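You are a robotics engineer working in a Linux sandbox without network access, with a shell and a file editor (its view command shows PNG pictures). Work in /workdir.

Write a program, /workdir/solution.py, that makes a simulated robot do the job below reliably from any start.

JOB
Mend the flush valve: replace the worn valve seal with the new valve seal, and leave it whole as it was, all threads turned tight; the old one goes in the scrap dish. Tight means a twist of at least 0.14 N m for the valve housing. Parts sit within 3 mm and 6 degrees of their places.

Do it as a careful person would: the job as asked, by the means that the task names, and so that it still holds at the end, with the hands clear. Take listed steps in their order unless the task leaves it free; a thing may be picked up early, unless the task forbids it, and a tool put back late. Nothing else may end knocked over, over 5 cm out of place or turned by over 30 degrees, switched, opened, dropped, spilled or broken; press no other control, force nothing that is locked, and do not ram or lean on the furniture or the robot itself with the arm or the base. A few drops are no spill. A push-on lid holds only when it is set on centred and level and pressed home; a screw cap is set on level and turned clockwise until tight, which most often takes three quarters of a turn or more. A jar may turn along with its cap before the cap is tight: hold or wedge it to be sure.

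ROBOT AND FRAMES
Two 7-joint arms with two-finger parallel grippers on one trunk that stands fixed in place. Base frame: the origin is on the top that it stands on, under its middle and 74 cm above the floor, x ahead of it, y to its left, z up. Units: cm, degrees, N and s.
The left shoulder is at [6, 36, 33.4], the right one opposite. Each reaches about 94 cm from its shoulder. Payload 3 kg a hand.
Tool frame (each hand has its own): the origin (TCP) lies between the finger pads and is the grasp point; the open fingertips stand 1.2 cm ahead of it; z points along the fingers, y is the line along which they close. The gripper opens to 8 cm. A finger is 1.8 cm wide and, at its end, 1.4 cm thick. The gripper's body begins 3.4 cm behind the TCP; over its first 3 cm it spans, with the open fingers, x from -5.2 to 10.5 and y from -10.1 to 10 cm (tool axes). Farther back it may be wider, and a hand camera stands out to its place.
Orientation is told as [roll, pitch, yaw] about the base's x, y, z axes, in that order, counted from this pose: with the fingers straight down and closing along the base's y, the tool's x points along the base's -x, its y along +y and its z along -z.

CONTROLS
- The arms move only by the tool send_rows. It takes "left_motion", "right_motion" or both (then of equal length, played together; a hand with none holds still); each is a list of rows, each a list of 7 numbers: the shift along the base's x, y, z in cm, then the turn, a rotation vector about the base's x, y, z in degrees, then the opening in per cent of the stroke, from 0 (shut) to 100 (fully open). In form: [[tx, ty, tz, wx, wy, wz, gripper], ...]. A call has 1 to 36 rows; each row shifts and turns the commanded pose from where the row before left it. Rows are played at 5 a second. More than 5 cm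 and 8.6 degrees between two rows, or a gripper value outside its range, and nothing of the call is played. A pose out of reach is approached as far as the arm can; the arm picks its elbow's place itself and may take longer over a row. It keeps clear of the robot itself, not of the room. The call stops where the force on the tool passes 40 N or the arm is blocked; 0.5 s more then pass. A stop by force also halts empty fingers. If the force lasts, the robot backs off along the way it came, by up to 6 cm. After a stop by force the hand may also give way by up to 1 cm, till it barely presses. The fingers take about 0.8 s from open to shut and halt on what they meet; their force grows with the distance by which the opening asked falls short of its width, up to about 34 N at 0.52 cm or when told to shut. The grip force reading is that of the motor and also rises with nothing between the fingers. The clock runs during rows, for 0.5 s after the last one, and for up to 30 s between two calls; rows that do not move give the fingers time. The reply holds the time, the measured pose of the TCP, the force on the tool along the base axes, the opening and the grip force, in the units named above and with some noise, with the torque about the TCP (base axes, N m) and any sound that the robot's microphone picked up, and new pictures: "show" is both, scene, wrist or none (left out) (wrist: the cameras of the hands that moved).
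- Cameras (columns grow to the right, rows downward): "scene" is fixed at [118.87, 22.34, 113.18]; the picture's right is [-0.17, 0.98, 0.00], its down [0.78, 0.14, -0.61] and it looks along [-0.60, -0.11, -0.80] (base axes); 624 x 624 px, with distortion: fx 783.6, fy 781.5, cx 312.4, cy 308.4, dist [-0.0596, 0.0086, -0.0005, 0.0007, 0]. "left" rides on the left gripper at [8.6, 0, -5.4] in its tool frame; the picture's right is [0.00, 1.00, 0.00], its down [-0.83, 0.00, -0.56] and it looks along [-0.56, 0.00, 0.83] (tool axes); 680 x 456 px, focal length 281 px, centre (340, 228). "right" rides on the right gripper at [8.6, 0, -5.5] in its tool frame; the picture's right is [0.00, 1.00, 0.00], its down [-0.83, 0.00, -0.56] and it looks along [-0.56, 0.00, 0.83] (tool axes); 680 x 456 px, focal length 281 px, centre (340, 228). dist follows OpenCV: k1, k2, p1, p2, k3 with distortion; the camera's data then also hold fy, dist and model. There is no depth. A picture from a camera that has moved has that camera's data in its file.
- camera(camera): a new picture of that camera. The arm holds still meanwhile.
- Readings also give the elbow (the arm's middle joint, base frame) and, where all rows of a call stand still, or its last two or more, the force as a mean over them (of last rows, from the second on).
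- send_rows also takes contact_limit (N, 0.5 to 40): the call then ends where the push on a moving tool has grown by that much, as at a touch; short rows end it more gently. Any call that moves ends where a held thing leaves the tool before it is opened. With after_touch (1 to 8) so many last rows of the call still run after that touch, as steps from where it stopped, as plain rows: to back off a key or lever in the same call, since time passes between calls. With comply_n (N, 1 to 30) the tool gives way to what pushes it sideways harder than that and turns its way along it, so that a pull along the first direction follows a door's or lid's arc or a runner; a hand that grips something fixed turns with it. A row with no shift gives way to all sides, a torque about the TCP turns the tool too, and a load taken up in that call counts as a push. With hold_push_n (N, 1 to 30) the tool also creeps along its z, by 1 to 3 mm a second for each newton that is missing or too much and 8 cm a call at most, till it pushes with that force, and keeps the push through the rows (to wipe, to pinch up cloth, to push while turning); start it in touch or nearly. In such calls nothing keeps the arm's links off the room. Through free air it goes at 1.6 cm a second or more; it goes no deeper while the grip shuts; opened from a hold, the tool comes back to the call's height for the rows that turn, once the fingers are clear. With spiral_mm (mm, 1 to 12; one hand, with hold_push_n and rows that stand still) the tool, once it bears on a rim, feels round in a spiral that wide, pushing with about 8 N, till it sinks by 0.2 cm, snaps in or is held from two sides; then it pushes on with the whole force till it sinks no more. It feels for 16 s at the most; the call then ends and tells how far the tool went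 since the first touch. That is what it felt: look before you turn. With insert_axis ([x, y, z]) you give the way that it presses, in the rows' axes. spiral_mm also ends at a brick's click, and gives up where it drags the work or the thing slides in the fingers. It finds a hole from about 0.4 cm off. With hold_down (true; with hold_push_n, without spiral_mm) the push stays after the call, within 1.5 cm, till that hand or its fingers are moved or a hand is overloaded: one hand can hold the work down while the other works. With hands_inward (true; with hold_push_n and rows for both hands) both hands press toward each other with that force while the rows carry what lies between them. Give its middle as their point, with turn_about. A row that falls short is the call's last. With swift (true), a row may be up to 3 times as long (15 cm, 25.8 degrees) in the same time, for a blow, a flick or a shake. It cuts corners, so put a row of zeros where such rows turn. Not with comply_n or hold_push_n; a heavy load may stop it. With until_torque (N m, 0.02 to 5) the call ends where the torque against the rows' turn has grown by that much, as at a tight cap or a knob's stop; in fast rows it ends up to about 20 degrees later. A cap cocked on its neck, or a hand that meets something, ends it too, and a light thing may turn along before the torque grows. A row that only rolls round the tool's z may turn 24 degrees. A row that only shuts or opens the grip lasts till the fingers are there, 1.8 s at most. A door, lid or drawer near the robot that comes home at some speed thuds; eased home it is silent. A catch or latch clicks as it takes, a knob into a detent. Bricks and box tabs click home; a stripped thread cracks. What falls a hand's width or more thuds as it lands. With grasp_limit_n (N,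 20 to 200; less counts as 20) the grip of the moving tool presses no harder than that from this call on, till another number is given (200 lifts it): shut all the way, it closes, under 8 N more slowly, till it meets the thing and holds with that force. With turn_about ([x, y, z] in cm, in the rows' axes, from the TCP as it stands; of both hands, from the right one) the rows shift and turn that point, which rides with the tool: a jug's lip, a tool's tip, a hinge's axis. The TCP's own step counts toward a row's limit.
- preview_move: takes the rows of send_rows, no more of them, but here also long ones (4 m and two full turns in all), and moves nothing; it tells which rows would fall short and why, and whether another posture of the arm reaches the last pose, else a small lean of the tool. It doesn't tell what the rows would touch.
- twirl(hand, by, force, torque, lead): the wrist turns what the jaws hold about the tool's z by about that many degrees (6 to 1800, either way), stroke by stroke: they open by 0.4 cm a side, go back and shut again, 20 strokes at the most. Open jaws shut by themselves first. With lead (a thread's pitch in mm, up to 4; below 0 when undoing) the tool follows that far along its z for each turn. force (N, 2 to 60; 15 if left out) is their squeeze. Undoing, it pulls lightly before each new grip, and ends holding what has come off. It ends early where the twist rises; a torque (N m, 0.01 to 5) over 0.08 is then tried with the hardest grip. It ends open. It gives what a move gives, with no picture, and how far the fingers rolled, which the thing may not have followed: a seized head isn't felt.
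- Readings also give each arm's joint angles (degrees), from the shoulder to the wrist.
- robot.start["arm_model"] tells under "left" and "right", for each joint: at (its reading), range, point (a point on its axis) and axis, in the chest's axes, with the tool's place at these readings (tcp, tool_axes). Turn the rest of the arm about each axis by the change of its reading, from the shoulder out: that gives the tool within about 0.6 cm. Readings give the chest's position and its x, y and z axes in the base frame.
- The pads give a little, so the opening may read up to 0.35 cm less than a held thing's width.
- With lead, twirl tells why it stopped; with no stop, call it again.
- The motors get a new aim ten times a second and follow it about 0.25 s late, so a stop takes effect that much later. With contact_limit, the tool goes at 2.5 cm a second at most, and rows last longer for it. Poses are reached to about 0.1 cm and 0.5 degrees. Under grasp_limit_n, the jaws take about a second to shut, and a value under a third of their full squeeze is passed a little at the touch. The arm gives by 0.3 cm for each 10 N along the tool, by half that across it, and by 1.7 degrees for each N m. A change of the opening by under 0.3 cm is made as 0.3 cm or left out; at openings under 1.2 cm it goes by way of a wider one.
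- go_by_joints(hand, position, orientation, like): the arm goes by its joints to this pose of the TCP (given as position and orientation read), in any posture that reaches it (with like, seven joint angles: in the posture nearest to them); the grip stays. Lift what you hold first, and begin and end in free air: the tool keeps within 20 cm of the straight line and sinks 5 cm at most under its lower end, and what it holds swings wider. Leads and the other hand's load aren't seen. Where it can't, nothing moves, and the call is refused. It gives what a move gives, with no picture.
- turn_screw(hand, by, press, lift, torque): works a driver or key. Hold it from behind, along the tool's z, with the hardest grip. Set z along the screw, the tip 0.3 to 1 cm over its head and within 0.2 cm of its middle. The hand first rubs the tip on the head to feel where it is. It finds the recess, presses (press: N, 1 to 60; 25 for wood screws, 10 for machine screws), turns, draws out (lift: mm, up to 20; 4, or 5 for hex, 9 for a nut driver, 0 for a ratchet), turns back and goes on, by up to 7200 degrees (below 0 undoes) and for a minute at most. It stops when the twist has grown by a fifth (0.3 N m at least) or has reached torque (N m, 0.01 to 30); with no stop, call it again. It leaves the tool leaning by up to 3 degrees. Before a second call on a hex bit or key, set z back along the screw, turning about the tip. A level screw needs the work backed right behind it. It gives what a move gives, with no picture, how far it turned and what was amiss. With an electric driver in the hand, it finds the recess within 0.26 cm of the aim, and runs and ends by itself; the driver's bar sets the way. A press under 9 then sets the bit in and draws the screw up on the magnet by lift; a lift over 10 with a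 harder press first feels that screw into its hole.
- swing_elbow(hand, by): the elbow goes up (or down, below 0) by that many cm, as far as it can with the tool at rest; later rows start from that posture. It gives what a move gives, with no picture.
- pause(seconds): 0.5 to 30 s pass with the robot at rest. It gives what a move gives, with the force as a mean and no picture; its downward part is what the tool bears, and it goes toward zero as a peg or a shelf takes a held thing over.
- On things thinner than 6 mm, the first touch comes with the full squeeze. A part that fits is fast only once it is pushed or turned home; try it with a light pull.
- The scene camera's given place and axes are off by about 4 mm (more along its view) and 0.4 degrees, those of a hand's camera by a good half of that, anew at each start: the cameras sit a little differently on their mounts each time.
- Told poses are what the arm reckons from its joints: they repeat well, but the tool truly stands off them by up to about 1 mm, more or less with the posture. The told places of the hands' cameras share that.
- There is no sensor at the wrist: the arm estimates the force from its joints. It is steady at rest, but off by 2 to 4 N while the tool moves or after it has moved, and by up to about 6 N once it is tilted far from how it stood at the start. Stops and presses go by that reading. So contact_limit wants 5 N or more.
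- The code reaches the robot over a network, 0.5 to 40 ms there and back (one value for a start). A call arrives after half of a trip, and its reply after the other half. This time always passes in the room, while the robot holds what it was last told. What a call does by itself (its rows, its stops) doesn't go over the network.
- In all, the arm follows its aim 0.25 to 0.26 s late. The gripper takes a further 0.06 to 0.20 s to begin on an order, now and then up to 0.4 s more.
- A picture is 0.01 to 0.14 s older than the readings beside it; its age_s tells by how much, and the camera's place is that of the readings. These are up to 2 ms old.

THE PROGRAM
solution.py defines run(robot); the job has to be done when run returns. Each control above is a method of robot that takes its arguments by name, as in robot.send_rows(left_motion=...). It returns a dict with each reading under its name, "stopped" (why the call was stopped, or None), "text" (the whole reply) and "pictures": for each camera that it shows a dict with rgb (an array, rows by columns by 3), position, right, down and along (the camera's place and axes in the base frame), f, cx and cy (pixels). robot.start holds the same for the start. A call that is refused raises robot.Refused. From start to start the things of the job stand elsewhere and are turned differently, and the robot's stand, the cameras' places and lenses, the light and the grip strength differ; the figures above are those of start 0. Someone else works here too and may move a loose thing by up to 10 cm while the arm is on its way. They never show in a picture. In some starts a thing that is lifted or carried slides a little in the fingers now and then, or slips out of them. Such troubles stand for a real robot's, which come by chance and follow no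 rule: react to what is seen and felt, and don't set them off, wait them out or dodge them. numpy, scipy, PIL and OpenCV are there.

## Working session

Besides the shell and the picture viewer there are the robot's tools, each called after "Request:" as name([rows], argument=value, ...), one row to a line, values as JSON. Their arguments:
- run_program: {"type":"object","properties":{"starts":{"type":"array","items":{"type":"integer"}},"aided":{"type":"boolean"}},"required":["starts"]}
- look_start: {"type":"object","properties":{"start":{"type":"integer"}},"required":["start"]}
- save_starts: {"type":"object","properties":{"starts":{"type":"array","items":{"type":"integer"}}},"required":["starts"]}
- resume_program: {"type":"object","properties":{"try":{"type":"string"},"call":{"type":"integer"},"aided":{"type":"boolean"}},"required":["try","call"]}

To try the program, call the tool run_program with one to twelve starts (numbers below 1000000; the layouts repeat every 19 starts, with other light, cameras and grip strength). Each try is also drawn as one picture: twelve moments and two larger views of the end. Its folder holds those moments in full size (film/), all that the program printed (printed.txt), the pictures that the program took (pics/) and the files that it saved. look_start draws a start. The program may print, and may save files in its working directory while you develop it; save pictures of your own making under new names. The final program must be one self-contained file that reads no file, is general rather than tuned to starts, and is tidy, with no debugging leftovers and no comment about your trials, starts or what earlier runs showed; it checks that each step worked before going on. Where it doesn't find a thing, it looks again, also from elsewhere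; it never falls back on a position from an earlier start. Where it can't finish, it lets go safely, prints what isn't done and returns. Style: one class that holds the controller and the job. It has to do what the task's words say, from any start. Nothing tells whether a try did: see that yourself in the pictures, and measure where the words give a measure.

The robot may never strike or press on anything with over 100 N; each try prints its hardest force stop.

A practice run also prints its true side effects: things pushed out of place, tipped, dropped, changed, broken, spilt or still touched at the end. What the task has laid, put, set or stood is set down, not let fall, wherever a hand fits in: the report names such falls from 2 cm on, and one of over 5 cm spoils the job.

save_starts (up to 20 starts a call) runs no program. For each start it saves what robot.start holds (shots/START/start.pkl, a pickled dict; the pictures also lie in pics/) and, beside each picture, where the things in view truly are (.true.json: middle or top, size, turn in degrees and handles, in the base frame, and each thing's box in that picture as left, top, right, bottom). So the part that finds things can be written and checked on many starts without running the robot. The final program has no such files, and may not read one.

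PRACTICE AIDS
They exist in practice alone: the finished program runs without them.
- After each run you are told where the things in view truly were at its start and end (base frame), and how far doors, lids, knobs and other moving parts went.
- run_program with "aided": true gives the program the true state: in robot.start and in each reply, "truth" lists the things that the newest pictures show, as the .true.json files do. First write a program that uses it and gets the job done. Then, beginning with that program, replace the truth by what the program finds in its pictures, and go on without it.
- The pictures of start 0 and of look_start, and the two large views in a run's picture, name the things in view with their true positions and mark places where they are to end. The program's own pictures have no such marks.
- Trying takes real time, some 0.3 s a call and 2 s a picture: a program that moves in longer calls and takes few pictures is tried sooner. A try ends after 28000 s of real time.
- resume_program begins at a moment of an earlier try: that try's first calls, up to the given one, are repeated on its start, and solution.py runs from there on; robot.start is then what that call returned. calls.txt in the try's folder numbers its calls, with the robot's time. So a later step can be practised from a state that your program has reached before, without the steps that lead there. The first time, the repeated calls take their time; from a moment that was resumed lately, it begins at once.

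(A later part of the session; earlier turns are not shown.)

```bash
cd /workdir && cat src/e_see.py src/f_plan.py src/g_hand.py
```

```text
    # ------------------------------------------------------------------ seeing

    def snap(self, hand):
        """A view from the hand's camera, with a mask of what its fingers hide."""
        reply = self.robot.camera(camera=hand)
        self.note(hand, reply)
        picture, tool = reply["pictures"][hand], self.pose(hand)
        told = make_pose(picture["position"], np.transpose([picture[k] for k in ("right", "down", "along")]))
        on_hand = np.linalg.inv(tool) @ told
        view = dict(hand=hand, tool=tool, on_hand=on_hand, camera=tool @ self.mounts[hand] @ on_hand,
                    f=picture["f"], centre=np.array([picture["cx"], picture["cy"]]),
                    rgb=picture["rgb"], tint=tints(picture["rgb"]),
                    hidden=np.zeros(picture["rgb"].shape[:2], np.uint8))
        for corners in finger_solids(self.width(hand)):
            cover(view["hidden"], view, placed(tool, corners))
        view["hidden"] = cv2.dilate(view["hidden"], np.ones((3, 3), np.uint8))
        return view

    def calibrate(self, hand, views):
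        """Find how the camera truly sits from its finger pads, which stay dark in every view."""
        grey = np.max([view["rgb"].mean(2) for view in views], 0)
        bench = dict(views[0], camera=views[0]["on_hand"], hidden=0 * views[0]["hidden"])
        pads, half = finger_solids(self.width(hand))[:2], self.width(hand) / 2 + 0.2
        dark = lookup(grey, project(bench, np.mean(pads, 1))).mean()
        bench["pad"] = np.clip((dark + 70 - grey) / 50, 0, 1)
        solids = [(None, box((-1, 1), (-half, half), (-0.6, 1.3)))] + [("pad", pad) for pad in pads]
        freedoms = np.vstack([np.eye(6)[:3], np.append(np.zeros(3), bench["camera"][:3, 2])])
        pose = fit([bench], solids, np.eye(4), freedoms, 0.4)
        if clearness([bench], solids, pose) > 0.5:
            self.mounts[hand] = np.linalg.inv(pose)
        for view in views:
            view["camera"] = view["tool"] @ self.mounts[hand] @ view["on_hand"]

    def chart(self, views):
        """Map the table: space is free wherever a camera has seen bare wood through it."""
        cells = np.moveaxis(np.indices(MAP_SHAPE), 0, -1) * MAP_CELL + MAP_CORNER
        clear = np.zeros(MAP_SHAPE, bool)
        for view in views:
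            wood = ndimage.distance_transform_edt(cv2.medianBlur(likeness(view, "wood"), 5) > 0.5)
            depth = (cells - view["camera"][:3, 3]) @ view["camera"][:3, 2]
            clear |= lookup(wood, project(view, cells)) * depth / view["f"] > 0.7
        patches, _ = ndimage.label(clear[..., 0])
        bare = clear[..., 0] & (np.bincount(patches.ravel())[patches] > 40)
        table = np.zeros(bare.shape, np.uint8)
        cv2.fillConvexPoly(table, cv2.convexHull(cv2.findNonZero(bare.astype(np.uint8))), 1)
        self.inland = ndimage.distance_transform_edt(np.pad(table, 1))[1:-1, 1:-1] * MAP_CELL
        standing = ~clear[..., 0] & (self.inland > MAP_CELL)
        known = [(*pose[:2, 3], 8.5) for pose in self.things.values()]
        for x, y, radius in known + [(x, y, radius + 2.5) for x, y, radius, _ in TRUNK_POSTS]:
            standing &= np.hypot(cells[..., 0, 0] - x, cells[..., 0, 1] - y) > radius
        solid = ~clear & ndimage.binary_opening(standing)[..., None] & (cells[..., 2] < TALLEST)
        solid = ndimage.binary_propagation(solid & (cells[..., 2] == 0), np.ones((3, 3, 3)), solid)
        solid = np.logical_or.accumulate(solid[..., ::-1], 2)[..., ::-1]
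        self.free_space = ndimage.distance_transform_edt(~solid) * MAP_CELL

    def solids(self, name):
        """The model of a thing; that of the valve has the parts that now show on it."""
        if name != "valve":
            return SOLIDS[name]
        shown = [part for part in SEATS if part in self.stack
                 and ("housing" not in self.stack or part in ("button", "housing", "base"))]
        return [(None if part == "worn seal" else colour, corners + UP * self.stack[part])
                for part in shown for colour, corners in SOLIDS[part]]

    def spot(self, views, name, around, radius):
        """Note where the views show a thing near a place; tells whether they do."""
        solids = self.solids(name)
        guess = make_pose(at_height(around, 0), self.things.get(name, np.eye(4))[:3, :3])
        pose, score = search(views, solids, guess, radius)
        others = [other[:2, 3] for key, other in self.things.items() if key not in (name, "tray")]
        taken = "seal" not in name and any(np.linalg.norm(pose[:2, 3] - other) < 3 for other in others)
        if score < 0.45 or taken:
            return False
        if "seal" in name:
            ring = pose[:3, 3] + 3.6 * heading(AZIMUTHS)
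            if max(lookup(likeness(view, "wood"), project(view, ring)).mean() for view in views) < 0.4:
                pose = fit(views, solids, shifted(pose, UP * TRAY_FLOOR), ON_TABLE[:2])
                if name == "seal":
                    self.things["tray"] = pose
        if name in self.things:  # the outline does not tell how a round thing is turned
            change = wrapped(yaw_of(pose) - yaw_of(self.things[name]), 180) * (name == "valve")
            pose = make_pose(pose[:3, 3], turned(self.things[name], change)[:3, :3])
        self.things[name] = pose
        return True

    def without_load(self, view):
        """The view with what the hand carries masked out."""
        load, hidden = self.loads[view["hand"]], view["hidden"].copy()
        for _, corners in self.solids(load["name"]) if load else ():
            cover(hidden, view, placed(view["tool"] @ load["grip"], corners * 1.1))
        return dict(view, hidden=hidden)

    def look(self, hand, name):
        """Look at a thing, if need be from elsewhere; tells how far it is from where it was."""
        before = self.things[name]
        view = self.snap(hand)
        if self.loads[hand]:
            self.check_load(view)
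        views = [self.without_load(view)]
        if not (self.spot(views, name, before[:3, 3], 2) or self.spot(views, name, before[:3, 3], 14)):
            self.hunt(hand, name, before[:3, 3])
            return np.inf
        return np.linalg.norm((self.things[name] - before)[:2, 3])

    def confirm(self, hand, name):
        if self.look(hand, name) > 1.2:
            raise RuntimeError(f"the {name} has moved")

    def hunt(self, hand, name, around):
        """Look for a thing from high up, from more and more places."""
        self.withdraw(hand)
        views = []
        for offset in ((0, 0), (15, 0), (0, 15), (0, -15), (-12, 0)):
            poses = [hand_pose(at_height(around[:2] + offset, z), AZIMUTHS, 34) for z in (34, 44)]
            if self.goes_to(hand, np.concatenate(poses)):
                views.append(self.without_load(self.snap(hand)))
                if self.spot(views, name, around, 15 + 8 * len(views)):
                    return
        raise RuntimeError(f"the {name} is nowhere to be seen")

    def held_solids(self, load):
        if load["name"] == "button":
            return [("plain", body((1.69, 1.9)))]
        squash = min(load["width"] / 4.25, 1) if load["name"] == "seal" else 1
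        return [(colour, corners * (1, squash, 1)) for colour, corners in self.solids(load["name"])]

    def learn_load(self, view):
        """See how a thing sits in the fingers while it still stands level at a known height."""
        load = self.loads[view["hand"]]
        solids, pose = self.held_solids(load), view["tool"] @ load["grip"]
        start = turned(pose, stance(view["tool"])[0] - yaw_of(pose))
        level = fit([view], solids, start, ON_TABLE[:2], 0.6)
        load["grip"] = np.linalg.inv(view["tool"]) @ make_pose(level[:3, 3], pose[:3, :3])
        load["seen"] = np.linalg.inv(view["tool"]) @ fit([view], solids, level, IN_HAND, 0.2)

    def check_load(self, view):
        """Follow how far a carried thing has slid in the fingers."""
        load = self.loads[view["hand"]]
        if "seen" in load:
            pose = fit([view], self.held_solids(load), view["tool"] @ load["seen"], IN_HAND, 0.8)
            slide = np.clip((np.linalg.inv(view["tool"]) @ pose - load["seen"])[:3, 3], -0.8, 0.8)
            load["grip"], load["slide"] = shifted(load["grip"], slide - load["slide"]), slide

    def valve_follows(self, hand, rise):
        """Raise the hand a little with what it grips; tells whether the valve's base comes along."""
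        self.nudge(hand, rise)
        view, base = self.without_load(self.snap(hand)), self.things["valve"]
        scores = [clearness([view], SOLIDS["base"], fit([view], SOLIDS["base"], pose, ON_TABLE, 0.3))
                  for pose in (base, shifted(base, UP * rise))]
        return scores[1] > scores[0]

    # ------------------------------------------------------------------ choosing how and where

    def place(self, name):
        return self.things[name][:3, 3]

    def either_hand(self, paths, hands=HANDS, **conditions):
        """Options for these paths while the other hand waits, the easiest first."""
        options = [option for hand in hands
                   for option in self.options(hand, paths, self.resting[OTHER[hand]], **conditions)]
        return sorted(options, key=self.effort)

    def grip_kind(self, name):
        return "base" if name == "valve" and "housing" not in self.stack else name

    def grip_options(self, name, pose, lean=0.0, hands=HANDS):
        """Ways to grip a thing that stands in this pose, numbered by their turn about it."""
        on_rod = pose[2, 3] > 2
        grips = grip_pose(self.grip_kind(name), pose[:3, 3], yaw_of(pose) + AZIMUTHS, lean)
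        paths = [down_to(grip, 18 - pose[2, 3] if on_rod else 12) for grip in grips]
        under = "valve" if on_rod else "dish" if name == "worn seal" else "tray"
        return self.either_hand(paths, hands, skip=(name, under))

    def lift_option(self, name):
        """A way to lift a loose part, with the hand leaning no more than it must."""
        options = [(self.effort(option) + abs(lean) / 10, option) for lean in (0, 20, 35, 48, -20)
                   for option in self.grip_options(name, self.things[name], lean)[:1]]
        return min(options, key=lambda item: item[0])[1] if options else None

    def carry_option(self, name, target, leans=(0,), keep_yaw=False):
        """The way to grip a loose thing so that the same hand can stand it at the target."""
        starts = []
        for lean in leans:
            ends = {(end["hand"], end["number"] * keep_yaw): end
                    for end in self.grip_options(name, target, lean)[::-1]}
            for start in self.grip_options(name, self.things[name], lean):
                if end := ends.get((start["hand"], start["number"] * keep_yaw)):
                    cost = self.effort(start) - end["merit"] + lean / 25
                    starts.append((cost, dict(start, margin=min(start["margin"], end["margin"]))))
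        return min(starts, key=lambda item: item[0])[1] if starts else None

    def goal_of(self, part):
        """Where a part is to end."""
        if part == "worn seal":
            return shifted(self.things["dish"], UP * TRAY_FLOOR)
        return shifted(self.things["valve"], UP * SEATS[part])

    def onward_option(self, part):
        return self.carry_option(part, self.goal_of(part), (0, 20, 40) if part == "worn seal" else (0,))

    def twist_options(self, place):
        """Ways to come down on the housing and turn it by a stroke, anticlockwise."""
        grips = grip_pose("valve", at_height(place, 0), AZIMUTHS)
        paths = [np.concatenate([down_to(grip, 16), line(grip, turned(grip, STROKE), turn_step=24)])
                 for grip in grips]
        return self.either_hand(paths, skip=("valve",))

    def partner_paths(self, part, place, azimuth):
        """How the pulling hand may come down on a part, given the azimuth of the holding hand."""
        turns, lean = ((-40, -20, 0, 20, 40), 0) if part == "button" else ((160, 180, 200), 45)
        return [down_to(grip_pose(part, at_height(place, SEATS[part]), azimuth + turn, lean), 21 - SEATS[part])
                for turn in turns]

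    def pairing(self, part, place):
        """The best options for one hand to hold the valve at a place while the other pulls a part."""
        close = dict(skip=("valve",), close_work=True)
        paths = [polyline(*holder_poses(place, azimuth, 7), holder_poses(place, azimuth, 12.9)[2])
                 for azimuth in AZIMUTHS]
        pairs = []
        for hand in HANDS:
            for hold in self.options(hand, paths, **close):
                partner = self.partner_paths(part, place, AZIMUTHS[hold["number"]])
                for pull in self.options(OTHER[hand], partner, self.balls(hand, hold["trace"][::2]), **close):
                    pairs.append((dict(hold, other=self.balls(pull["hand"], pull["trace"])), pull))
        return max(pairs, key=lambda pair: pair[0]["merit"] + pair[1]["merit"], default=())

    def elbow_room(self, place):
        """The least margin of the work that is still to be done on a valve at this place."""
        pairs = [self.pairing(part, place) for part in ("button", "worn seal") if part in self.stack]
        twists = self.twist_options(place)
        if not (all(pairs) and twists):
            return -1.0
        return min([max(twist["margin"] for twist in twists)] + [o["margin"] for pair in pairs for o in pair])

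    def free_spots(self, name, near, wanted, hands=HANDS):
        """Bare places for a thing within reach of these hands, the roomiest and nearest first."""
        cells = np.argwhere(self.inland > 8)
        spots = np.pad(cells * MAP_CELL, ((0, 0), (0, 1))) + MAP_CORNER
        room = self.room(spots, skip=(name,))
        for hand in hands:
            room[abs(np.linalg.norm((spots - self.arms[hand]["points"][0])[:, :2], axis=1) - 53) > 28] = 0
        merits = np.minimum(room, wanted) - 0.15 * np.linalg.norm(spots - at_height(near, 0), axis=1)
        chosen = []
        for i in np.argsort(-merits):
            if room[i] > THING_POSTS[name][0][0] + 3 and all(np.linalg.norm(spots[i] - s) > 4 for s in chosen):
                chosen.append(spots[i])
        return make_pose(np.reshape(chosen, (-1, 3)), np.eye(3))

    # ------------------------------------------------------------------ handling

    def hover(self, name, plan):
        """Bring a hand over a thing by a plan, which is made anew while the thing is found moved."""
        for _ in range(8):
            option = plan()
            if option is None:
                break
            self.rest(OTHER[option["hand"]])
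            if self.gets_to(option) and self.look(option["hand"], name) < 1.2:
                return option
        raise RuntimeError(f"no hand gets to work at the {name}")

    def expect(self, hand, kind):
        """See by the opening that the fingers are shut on a thing of this kind."""
        if kind == "button" and self.width(hand) < 1:
            self.lose(hand, kind)
        if abs(self.width(hand) - GRIPS[kind][1]) > (0.65 if "seal" in kind else 0.4):
            raise RuntimeError(f"the {hand} hand has missed the {kind}")

    def close_on(self, hand, kind):
        self.jaws(hand, 0)
        self.expect(hand, kind)

    def grasp(self, option, name, kind, seat=0.0):
        """Come down from above on a thing, or on a part that sits that high on it, and grip it."""
        hand, (azimuth, lean) = option["hand"], stance(option["path"][0])
        grip_height, width, height = GRIPS[kind]
        self.jaws(hand, width + 2.2)
        over = max(self.place(name)[2] + seat + height, ROD_TIP * (name == "valve")) + 3
        self.move(hand, lifted_to(grip_pose(kind, self.place(name), azimuth, lean), over), 2)
        self.confirm(hand, name)
        goal = grip_pose(kind, self.place(name) + UP * seat, azimuth, lean)
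        self.move(hand, lifted_to(goal, over - 1), 1)
        self.creep(hand, shifted(goal, UP * 0.6))
        self.feel(hand, goal, 7, 0.2)
        self.jaws(hand, 0)
        for _ in range(3):
            if self.width(hand) > width + 0.55:  # the fingertips have caught what it sits on
                self.jaws(hand, width + 2.2)
                self.nudge(hand, 0.15)
                self.jaws(hand, 0)
        self.expect(hand, kind)

    def take(self, hand, name, pose):
        """Note that the hand has a thing, which stands in this pose, between its fingers."""
        self.loads[hand] = dict(name=name, grip=np.linalg.inv(self.pose(hand)) @ pose,
                                width=self.width(hand), slide=np.zeros(3))
        if name not in ("valve", "worn seal"):
            self.learn_load(self.snap(hand))

    def pick(self, name, plan):
        """Lift a loose thing; tells with which hand."""
        option = self.hover(name, plan)
        hand = option["hand"]
        self.grasp(option, name, self.grip_kind(name))
        self.take(hand, name, self.things[name])
        del self.things[name]
        self.move(hand, shifted(self.aim[hand], UP * 12), 2)
        return hand

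    def fetch(self, part, plan):
        """Have a part in a hand; one that lies where the plan finds no way is first moved."""
        if not self.carrying(part) and plan() is None:
            self.park(self.pick(part, lambda: self.lift_option(part)))
        return self.carrying(part) or self.pick(part, plan)

    def carrying(self, name):
        return next((hand for hand in HANDS if self.loads[hand] and self.loads[hand]["name"] == name), None)

    def put_options(self, hand, target, turns=AZIMUTHS, lift=12, skip=()):
        """Ways for the hand to bring what it carries down to the target, turned by any of these."""
        to_tool = np.linalg.inv(self.loads[hand]["grip"])
        paths = [down_to(turned(target, turn) @ to_tool, lift) for turn in turns]
        return self.either_hand(paths, (hand,), skip=skip)

    def tool_over(self, hand, foot):
        """The hand's pose that has its load upright on this place, turned as it is now."""
        grip = self.loads[hand]["grip"]
        return make_pose(foot, spin(UP, yaw_of(self.aim[hand] @ grip))) @ np.linalg.inv(grip)

    def let_go(self, hand):
        self.bear(hand, 0)
        self.jaws(hand, max(self.width(hand), GRIPS[self.loads[hand]["name"]][1]) + 1.6)
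        self.loads[hand] = None
        self.aim[hand] = self.pose(hand)

    def set_down(self, hand, foot):
        """Stand what the hand carries on the place below it, and see that it stands."""
        load = self.loads[hand]
        self.check_load(self.snap(hand))
        goal = self.tool_over(hand, foot)
        self.move(hand, shifted(goal, UP * 3), 2)
        if not (self.feel(hand, shifted(goal, UP), 8, 0.45) or self.feel(hand, shifted(goal, -2 * UP), 5)):
            raise RuntimeError(f"nothing bears the {load['name']}")
        self.things[load["name"]] = make_pose(foot, spin(UP, yaw_of(self.pose(hand) @ load["grip"])))
        self.let_go(hand)
        self.move(hand, shifted(self.aim[hand], UP * 12), 2)
        self.look(hand, load["name"])

    def park(self, hand):
        """Stand what the hand carries where it is least in the way of what is still to do."""
        name, valve = self.loads[hand]["name"], self.place("valve")
        needed = min(self.elbow_room(valve), 2) - 0.5
        spots = [(self.effort(options[0]) + rank / 20, target, options)
                 for rank, target in enumerate(self.free_spots(name, valve, 13, (hand,))[:70])
                 if (options := self.put_options(hand, target, AZIMUTHS[::2]))]
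        rated = []
        for _, target, options in sorted(spots, key=lambda spot: spot[0]):
            self.things[name] = target
            onward = self.onward_option(name)
            spare = min(self.elbow_room(valve), needed) - (3 * max(0.6 - onward["margin"], 0) if onward else 20)
            spare -= 20 * ("seal" in self.things and self.lift_option("seal") is None)
            del self.things[name]
            rated.append((spare, target, options))
            if spare >= needed:
                break
        if not rated:
            raise RuntimeError(f"there is no place for the {name}")
        _, target, options = max(rated, key=lambda spot: spot[0])
        self.travel(options)
        self.set_down(hand, target[:3, 3])

    def withdraw(self, hand):
        """Take a hand up and out from between the things, letting go of all but its load."""
        self.aim[hand] = self.pose(hand)
        azimuth, lean = stance(self.aim[hand])
        away = self.things.get("valve", np.eye(4))[:3, 3] - self.aim[hand][:3, 3]
        if not self.loads[hand] and self.opening[hand] == 0:
            self.bear(hand, 0)
            self.jaws(hand, 8 if lean < 70 and np.hypot(*away[:2]) < 3 else self.width(hand) + 1.6)
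        if lean > 70 and self.aim[hand][2, 3] < 16:
            back = max(12 - away @ heading(azimuth), 0)
            self.move(hand, shifted(self.aim[hand], -heading(azimuth) * back), 1.5)
        foot = self.aim[hand] @ (self.loads[hand]["grip"] if self.loads[hand] else np.eye(4))
        if foot[2, 3] < 17:
            self.move(hand, shifted(self.aim[hand], UP * (19 - foot[2, 3])), 1.5)
```

```bash
cd /workdir && cat dev/d1.py tmp/out.sh tmp/ed.py; cat src/a_view.py
```

```text
import pickle, time, glob, traceback
np.set_printoptions(precision=2,suppress=True,linewidth=200)
_log=open('log.txt','w'); _print=print
def print(*a): _print(*a,file=_log,flush=True)
TRUE={"valve":"valve base","seal":"new valve seal","worn seal":"worn valve seal","plunger":"valve plunger","housing":"valve housing","button":"flush button","dish":"scrap dish"}
class Proxy:
    def __init__(s,robot): s.r=robot; s.start=robot.start; s.Refused=robot.Refused; s.n=0; s.truth={}; s.upd(robot.start)
    def upd(s,r):
        for t in (r.get('truth') or []):
            if t['name'] not in s.truth or 'foot_top_z' in t: s.truth[t['name']]=t
    def __getattr__(s,k):
        def f(**a):
            try: r=getattr(s.r,k)(**a)
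            except s.Refused as e: print('  REFUSED',k,str(e)[:200]); raise
            s.n+=1; s.upd(r)
            if k!='camera':
                h='left' if 'left_motion' in a or a.get('hand')=='left' else 'right'
                ex=' '.join(l for l in r['text'].split('\n') if not l.startswith(("left_","right_","chest","clock","left joints","right joints","stops so","head pan")))
                o={x:(np.round(y).astype(int).tolist() if x=='like' else y) for x,y in a.items() if not x.endswith(('motion','position','orientation','hand'))}
                print(f"   .{s.n} {r['clock']:.0f}s {h[0]} {len(a.get(h+'_motion',[]))} {o or ''} p{r[h+'_position']} o{r[h+'_orientation']} f{r[h+'_force']} tz{r[h+'_ft_torque'][2]} w{r[h+'_gripper_width']} {ex[:260]}")
            return r
        return f
class Dev(ValveJob):
    def tr(s,name):
        t=s.robot.truth.get(TRUE.get(name))
        if not t or 'foot_top_z' not in t: return None
        return np.array([*t['centre'][:2],t['foot_top_z'][0]]),t['yaw'],t['tilt']
    def snap(s,hand):
        v=super().snap(hand)
        pickle.dump(dict({k:x for k,x in v.items() if k!='tint'},truth=dict(s.robot.truth),things=dict(s.things),stack=dict(s.stack),loads=pickle.loads(pickle.dumps(s.loads)),width=s.width(hand)),open(f'v{s.robot.n:03d}.pkl','wb'))
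        return v
    def spot(s,views,name,around,radius):
        ok=super().spot(views,name,around,radius)
        t=s.tr(name)
        if ok: print(f'  spot#{s.robot.n}',name,radius,s.place(name),round(yaw_of(s.things[name]),1),*(('err',s.place(name)-t[0],'yaw',t[1],'tilt',t[2]) if t else ()))
        else: print(f'  spot#{s.robot.n}',name,radius,'NOT FOUND',t)
        return ok
    def showload(s,view,tag):
        l=s.loads[view['hand']]; p=view['tool']@l['grip']; t=s.tr(l['name'])
        print(f'  {tag}#{s.robot.n}',l['name'],p[:3,3],'up',p[:2,2],*(('err',p[:3,3]-t[0],'yaw',round(yaw_of(p)),t[1],'tilt',t[2]) if t else ()))
    def learn_load(s,view): super().learn_load(view); s.showload(view,'learn')
    def check_load(s,view): super().check_load(view); s.showload(view,'check')
    def stroke(s,h,d,p,r):
        a=super().stroke(h,d,p,r); print('  stroke',d,p,'along',round(a,1),'screwed',round(s.screwed),'housing',s.tr('housing')); return a
    def change_posture(s,o):
        print('  POSTURE',o['hand'],s.joints(o['hand']),'->',np.round(o['trace'][0])); r=super().change_posture(o); print("  ->",s.joints(o["hand"]),r); return r
    def key(s,r): return (r['clock'],*r['left_joint angles'],*r['right_joint angles'])
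    def save(s,k):
        pickle.dump((s.key(s.reading),k,s.robot.n,s.robot.truth,{a:b for a,b in s.__dict__.items() if a not in('robot','reading')}),open(f'state_{k}.pkl','wb'))
        pickle.dump(dict(s.__dict__,robot=None,reading={a:b for a,b in s.reading.items() if a!='pictures'}),open(f'full_{k}.pkl','wb'))
    def recover(s):
        pickle.dump(dict(s.__dict__,robot=None,reading={a:b for a,b in s.reading.items() if a!='pictures'}),open(f'full_r{s.robot.n}.pkl','wb')); super().recover()
def run(robot):
    p=Proxy(robot); first=0
    if robot.start['clock']>0:
        j=Dev.__new__(Dev); j.robot=p; j.reading=dict(robot.start); best=None
        for f in sorted(glob.glob('/workdir/runs/*/state_*.pkl'))[::-1][:150]:
            d=pickle.load(open(f,'rb')); e=np.abs(np.subtract(d[0],j.key(robot.start)))[1:].max()+.1*abs(d[0][0]-robot.start['clock'])
            if best is None or e<best[0]: best=(e,f,d)
        print('resume',best[:2]); _,first,p.n,p.truth,state=best[2]; j.lost=[]; j.shunned=[]; j.dice=np.random.default_rng(0); j.__dict__.update(state)
    else: j=Dev(p)
    if 'main' in globals(): return main(j)
    for k,(title,step) in enumerate(j.steps()):
        if k<first: continue
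        j.save(k); print('STEP',k,title,'call',p.n,'t',j.reading['clock'])
        try: ok=j.carry_out(step)
        except Exception:
            print(traceback.format_exc()); _print(traceback.format_exc()[-300:]); ok=False
        if not ok: _print('FAILED',title); print('FAILED',title); break
    for c in ('scene','left','right'): p.camera(camera=c)
    print('END',*[(n,*j.tr(n)) for n in TRUE if j.tr(n)])
#!/bin/bash
# out.sh run_dir_name [from step] [all]
d=/workdir/runs/$1; f=$d/log.txt
awk -v s="STEP ${2:-0} " 'index($0,s)==1{p=1} p' $f | grep -v "^  File\|^    [a-z~^ ]\|^Traceback" | { if [ -n "$3" ]; then cat; else grep -v "^   \.[0-9]"; fi; } | sed 's/stopped in row \([0-9]*\).*got/STOP\1/; s/, /,/g; s/  */ /g' | cut -c1-${W:-200}; tail -1 $d/calls.txt
def rep(p,a,b,n=1):
    p='/workdir/'+(p if '/' in p else 'src/'+p+'.py'); s=open(p).read()
    assert s.count(a)>=1,('missing',p,a[:60])
    assert n!=1 or s.count(a)==1,('twice',p,a[:60])
    open(p,'w').write(s.replace(a,b))
def redo(p,name,b):
    """replace a whole function/method"""
    import re
    p='/workdir/'+(p if '/' in p else 'src/'+p+'.py'); s=open(p).read()
    m=re.search(r'^( *)def '+name+r'\(.*?(?=^\1?(?:def |class |# -----)|^[A-Z_]+ = |\Z)',s,re.S|re.M); assert m,name
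    ind=m.group(1); start=m.start()
    lines=s[start:].split('\n'); k=1
    while k<len(lines) and (not lines[k].strip() or lines[k].startswith(ind+' ')): k+=1
    while not lines[k-1].strip(): k-=1
    new=s[:start]+(b.strip('\n')+'\n' if b.strip() else '')+'\n'.join(lines[k+(0 if b.strip() else 1):])
    open(p,'w').write(new)


def project(view, points):
    """Pixel columns and rows of points; those behind the camera fall far outside."""
    local = (points - view["camera"][:3, 3]) @ view["camera"][:3, :3]
    depth = local[..., 2:]
    pixels = view["f"] * local[..., :2] / np.maximum(depth, 0.5) + view["centre"]
    return np.where(depth > 0.5, pixels, -1e4)


def lookup(image, pixels, outside=0.0):
    flat = pixels.reshape(-1, 2).T[::-1]
    return ndimage.map_coordinates(image, flat, order=1, cval=outside).reshape(pixels.shape[:-1])


def tints(rgb):
    """Log red/green, green/blue and brightness, counted from those of the table's wood."""
    logs = np.log(cv2.GaussianBlur(rgb.astype(np.float32), (0, 0), 0.7) + 6)
    tint = logs @ np.array([[1, 0, 0.5], [-1, 1, 0.3], [0, -1, 0.2]], np.float32)
    sample = tint[::2, ::2].reshape(-1, 3)
    counts, reds, yellows = np.histogram2d(sample[:, 0], sample[:, 1], 40, [(0, 0.4), (0.1, 0.5)])
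    counts = ndimage.gaussian_filter(counts, 1.5) * np.exp(15 * yellows[:-1])
    red, yellow = np.unravel_index(counts.argmax(), counts.shape)
    wood = np.abs(sample[:, :2] - (reds[red], yellows[yellow])).max(1) < 0.05
    return tint - np.median(sample[wood] if wood.any() else sample, axis=0)


def likeness(view, colour):
    """How like the colour each pixel is, from 0 to 1; "plain" is all but thin dark lines."""
    if colour not in view and colour == "plain":
        lines = cv2.morphologyEx(view["tint"][..., 2], cv2.MORPH_BLACKHAT, np.ones((9, 9), np.uint8))
        view[colour] = 1 - np.minimum(lines / 0.35, 1)
    elif colour not in view:
        middle, spread = np.array(COLOURS[colour], np.float32)
        view[colour] = 1 / (1 + (((np.maximum(view["tint"], -1.3) - middle) / spread) ** 2).sum(2) ** 2)
    return view[colour]


def placed(pose, points):
    return points @ pose[:3, :3].T + pose[:3, 3]


def body(*rings, stretch=(0.0, 0.0)):
    """The corners of a round body from its rings (radius, height), stretched to a rounded box."""
    around = heading(np.arange(5.0, 360.0, 10.0))
    return np.concatenate([radius * around + np.sign(around) * (*stretch, 0) + z * UP for radius, z in rings])


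def box(xs, ys, zs):
    return np.array(list(itertools.product(xs, ys, zs)))


def finger_solids(width):
    """The pads and the fingers behind them, in the tool frame."""
    pad = box((-0.95, 0.95), (0, 0.86), (-0.45, 0.95))
    link = np.vstack([box((-0.95, 0.95), (0.86, 1.3), (-0.45, 0.95)), box((-1.1, 1.1), (1.5, 2.5), (-3.4, -2))])
    return [(corners + SIDEWAYS * width / 2) * (1, side, 1) for corners in (pad, link) for side in (1, -1)]


def cover(mask, view, points):
    pixels = project(view, points)
    if pixels.min() > -1e4:
        cv2.fillConvexPoly(mask, cv2.convexHull(np.round(pixels).astype(np.int32)), 1)


def outlines(view, solids, pose):
    """For each coloured solid: the points of its outline that are in sight, and their ways out.

    Solids come top first, so that each may hide those that follow.
    """
    hidden = view["hidden"].copy()
    for colour, corners in solids:
        pixels = project(view, placed(pose, corners))
        if colour and pixels.min() > -1e4:
            order = cv2.convexHull(pixels.astype(np.float32), returnPoints=False)[:, 0]
            order = np.append(order, order[0])
            sides = np.diff(pixels[order], axis=0)
            lengths = np.linalg.norm(sides, axis=1) + 1e-9
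            along = np.append(0, np.cumsum(lengths))
            side, part = np.divmod(np.interp((np.arange(OUTLINE_POINTS) + 0.5) / OUTLINE_POINTS,
                                             along / along[-1], np.arange(len(along))), 1)
            side, part = side.astype(int), part[:, None]
            points = (1 - part) * corners[order[side]] + part * corners[order[side + 1]]
            normals = sides[side, ::-1] * (1, -1) / lengths[side, None]
            spots = project(view, placed(pose, points))[:, None] + normals[:, None] * [[-3], [0], [3]]
            seen = lookup(hidden, spots, 1).max(1) == 0
            yield colour, points[seen], normals[seen]
        cover(hidden, view, placed(pose, corners))


def small_motion(change):
    """A shift and a turn; a unit of turn moves what is 5 cm from the axis by 1 cm."""
    return make_pose(change[..., :3], Rotation.from_rotvec(change[..., 3:] / 5).as_matrix())


def fit(views, solids, pose, freedoms, reach=1.5):
    """Draw a model onto its outline in the pictures, moving it only in the ways given."""
    nudges = small_motion(0.01 * np.asarray(freedoms, float))
    steps = np.linspace(-2, 2, 21)
    middles = (steps[1:] + steps[:-1]) / 2
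    for span in np.append(np.geomspace(reach, 0.1, 7), [0.1] * 3):
        system, pull = np.eye(len(nudges)) * 0.3, np.zeros(len(nudges))
        for view in views:
            scale = view["f"] / np.linalg.norm(pose[:3, 3] - view["camera"][:3, 3])
            radius = max(span * scale, 1.6)
            for colour, points, normals in outlines(view, solids, pose):
                pixels = project(view, placed(pose, points))
                across = pixels[:, None] + radius * steps[:, None] * normals[:, None]
                drops = np.maximum(-np.diff(lookup(likeness(view, colour), across, np.nan)), 0)
                drops = np.nan_to_num(drops) * np.exp(-middles ** 2 / 2)
                weights = drops.sum(1)
                offsets = radius * (drops @ middles) / (weights + 1e-6)
                rates = np.array([((project(view, placed(pose @ nudge, points)) - pixels) * normals).sum(1)
                                  for nudge in nudges]) / 0.01
                system += (rates * weights ** 2 / radius ** 2) @ rates.T
                pull += (rates * weights ** 2 / radius ** 2) @ offsets
        pose = pose @ small_motion(np.linalg.solve(system, pull) @ freedoms)
    return pose


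def match(view, solids, pose):
    """How clearly the outline of each colour shows where the model has it, from 0 to 1."""
    contrasts = {colour: [] for colour, _ in solids if colour}
    for colour, points, normals in outlines(view, solids, pose):
        pixels, image = project(view, placed(pose, points)), likeness(view, colour)
        contrasts[colour].extend(lookup(image, pixels - 3 * normals) - lookup(image, pixels + 3 * normals))
    return {colour: np.sum(values) / max(len(values), OUTLINE_POINTS / 3) for colour, values in contrasts.items()}


def clearness(views, solids, pose):
    return np.mean([list(match(view, solids, pose).values()) for view in views])


def search(views, solids, guess, radius):
    """The pose in which an upright model best shows within a radius of a guess, and how well."""
    offsets = np.arange(-radius, radius + 0.1, 0.8)
    grid = guess[:3, 3] + box(offsets, offsets, (0,))
    shares = np.zeros((len(views), len(grid)))
    coloured = [(colour, corners) for colour, corners in solids if colour]
    for (share, view), (colour, corners) in itertools.product(zip(shares, views), coloured):
        inner = corners.mean(0) + (corners[::7] - corners.mean(0)) * (0.5, 0.5, 0.7)
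        image = likeness(view, colour) * (view["hidden"] == 0)
        share += lookup(image, project(view, grid[:, None] + inner)).mean(1) / len(coloured)
    scores = ndimage.gaussian_filter(np.sort(shares, 0)[-2:].mean(0).reshape(len(offsets), -1), 1.2)
    peaks = np.flatnonzero((scores == ndimage.maximum_filter(scores, 5)) & (scores > 0.5 * scores.max()))
    angular = any(np.ptp(np.hypot(*corners[:36, :2].T)) > 0.1 for _, corners in solids)
    freedoms = ON_TABLE[:2 + angular]
    seeds = [(views[-2:], guess)]
    for peak in peaks[np.argsort(-scores.ravel()[peaks])][:5]:
        best = [views[i] for i in np.argsort(-shares[:, peak])[:2]]
        seeds += [(best, make_pose(grid[peak], spin(UP, yaw))) for yaw in (0, 45, 90, 135)[:1 + 3 * angular]]
    fits = [(best, fit(best, solids, pose, freedoms)) for best, pose in seeds]
    best, pose = max(fits, key=lambda found: clearness(found[0], solids, found[1]))
    pose = fit(best, solids, pose, freedoms, 0.7)
    return pose, clearness(best, solids, pose)
```

```bash
cd /workdir && W=230 tmp/out.sh 033_start30 6 all | head -90
```

```text
STEP 6 put the new seal on call 212 t 382.8
 .213 389s r 24 p[45.07,-35.83,13.76] o[-0.2,0.1,-15.1] f[-0.1,-0.2,0.0] tz0.06 w5.91 
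 spot#214 seal 2 [ 45.06 -35.7 0.4 ] 0.0 err [-0.04 0. 0. ] yaw 99.0 tilt 0
 .215 390s r 2 p[45.06,-35.82,13.76] o[-0.2,0.1,-15.1] f[0.0,-0.2,-0.1] tz0.08 w6.21 
 .216 391s r 6 p[45.05,-35.63,4.78] o[-0.2,0.1,-15.0] f[0.4,0.6,-0.8] tz0.09 w6.21 
 spot#217 seal 2 [ 45.08 -35.68 0.4 ] 0.0 err [-0.02 0.02 0. ] yaw 99.0 tilt 0
 .218 392s r 2 p[45.06,-35.76,3.83] o[0.3,0.0,-15.1] f[0.7,-0.5,-0.3] tz-0.01 w6.21 
 .219 394s r 5 {'contact_limit': 8} p[45.03,-35.65,2.41] o[-0.3,-0.4,-15.0] f[0.0,0.3,1.1] tz0.06 w6.21 
 .220 395s r 4 {'contact_limit': 7} p[45.16,-35.68,1.79] o[-0.2,0.1,-15.0] f[0.1,0.8,0.3] tz-0.02 w6.21 
 .221 397s r 2 p[45.17,-35.63,1.79] o[0.2,-0.1,-14.9] f[0.3,0.6,0.7] tz0.01 w3.66 
 learn#222 seal [ 45.15 -35.55 0.4 ] up [0. 0.] err [ 0.05 0.05 -0. ] yaw 0 99.0 tilt 0
 .223 399s r 7 p[45.1,-35.66,13.78] o[0.2,0.0,-14.9] f[0.8,-0.4,-2.2] tz-0.02 w3.66 
 .224 402s r 14 p[52.69,-14.45,19.38] o[0.1,0.0,36.9] f[-0.3,1.1,-0.6] tz0.17 w3.66 
 check#225 seal [ 52.55 -14.5 18.04] up [0. 0.] err [-0.05 0. 0.04] yaw 52 150.0 tilt 0
 spot#225 valve 2 [ 52.5 -14.55 0. ] 117.9 err [0. 0.05 0. ] yaw 118.0 tilt 0
 .226 405s r 7 p[52.54,-14.48,16.73] o[0.1,0.0,36.9] f[0.2,-0.5,-0.5] tz0.11 w3.66 
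 .227 406s r 3 p[52.67,-14.54,16.06] o[0.1,0.0,36.9] f[0.8,-0.9,-1.0] tz0.1 w3.66 
 .228 407s r 3 p[52.71,-14.49,15.53] o[0.1,0.0,36.9] f[1.1,-0.4,-0.1] tz0.09 w3.66 
 .229 410s r 14 {'contact_limit': 22} p[52.73,-14.46,14.72] o[0.4,-0.1,36.8] f[0.5,-0.9,-0.8] tz0.25 w4.32 STOP14
 .230 411s r 3 p[52.72,-14.47,14.72] o[0.4,-0.1,36.8] f[0.5,-0.8,-1.5] tz0.26 w4.32 
 .231 412s r 3 p[52.72,-14.47,14.72] o[0.3,-0.1,36.8] f[-0.7,-1.5,1.7] tz0.25 w4.32 
 .232 430s r 3 {'hold_push_n': 22,'spiral_mm': 5} p[51.98,-14.41,14.51] o[0.2,-0.3,36.7] f[0.2,-2.7,9.6] tz-0.1 w4.32 the right tool went since the first touch: [-0.73,0.05,-0.2]
 .233 432s r 7 {'contact_limit': 22} p[51.96,-14.38,14.46] o[0.1,-0.6,36.8] f[2.0,0.2,1.1] tz0.0 w4.29 STOP7
 .234 433s r 3 p[51.97,-14.38,14.46] o[0.3,0.0,36.8] f[1.3,-0.1,1.0] tz0.09 w4.29 
Setback: the seal does not go on the rod
 .235 434s r 5 p[51.86,-14.4,20.32] o[0.4,0.1,36.8] f[0.3,-0.9,-3.5] tz-0.05 w4.29 
 .236 440s r 13 p[57.27,3.2,14.26] o[-0.3,-0.6,75.2] f[-3.9,-4.0,16.9] tz0.04 w4.29 
 check#237 seal [57.3 4. 12.08] up [-0.01 -0.01] err [0. 0.7 0.08] yaw 90 -178.0 tilt 21
 .238 441s r 6 p[57.37,3.29,14.25] o[-0.5,-1.1,75.2] f[1.1,-0.6,-0.7] tz0.22 w4.29 stopped in row 2 (right hand): the force on the tool passed its limit at 48 N (the readings are from after the stop); the commanded pose is now the
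Setback: the right hand was stopped on its way: stopped in row 2 (right hand): the force on the tool passed its limit at 48 N (the readings are from after the stop); the commanded pose is now the measured one
 .239 442s r 6 p[57.29,3.29,21.09] o[-0.5,-0.9,75.2] f[-0.1,-1.0,-3.8] tz-0.04 w4.29 
 .240 447s r 8 p[61.16,2.33,14.31] o[0.2,0.0,45.2] f[-1.0,-0.3,1.5] tz0.11 w4.29 
 check#241 seal [61.67 2.89 12.12] up [0. 0.] err [0.47 0.59 0.02] yaw 60 152.0 tilt 21
 .242 448s r 6 p[61.52,2.69,14.16] o[0.0,-1.2,45.2] f[-0.6,-0.6,0.6] tz0.05 w4.29 stopped in row 3 (right hand): the force on the tool passed its limit at 62 N (the readings are from after the stop); the commanded pose is now the 
Setback: the right hand was stopped on its way: stopped in row 3 (right hand): the force on the tool passed its limit at 62 N (the readings are from after the stop); the commanded pose is now the measured one
 .243 450s r 6 p[61.48,2.67,21.05] o[-0.1,-1.0,45.2] f[1.2,0.0,-2.9] tz-0.09 w4.29 
 .244 454s r 5 p[61.02,2.49,14.21] o[0.0,-0.1,45.1] f[1.7,-0.5,-3.7] tz0.04 w4.29 
 check#245 seal [61.56 3.03 12.02] up [-0. 0.] err [ 0.56 0.53 -0.08] yaw 60 152.0 tilt 19
 .246 455s r 6 p[61.36,2.69,14.14] o[-0.2,-1.4,45.1] f[0.8,-0.1,-0.8] tz0.04 w4.29 stopped in row 3 (right hand): the force on the tool passed its limit at 45 N (the readings are from after the stop); the commanded pose is now the
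Setback: the right hand was stopped on its way: stopped in row 3 (right hand): the force on the tool passed its limit at 45 N (the readings are from after the stop); the commanded pose is now the measured one
FAILED put the new seal on
END ('valve',array([61.3, 2.6, 0. ]),128.0,0) ('seal',array([61.4, 2.7,12.1]),152.0,17) ('worn seal',array([44.2,15.3, 0.4]),149.0,0) ('plunger',array([ 61.5,-61.6, 0. ]),60.0,0) ('housing',array([ 62.9,-45.1, 0. ]),142.0,0) ('but
249 454.9 s camera
```

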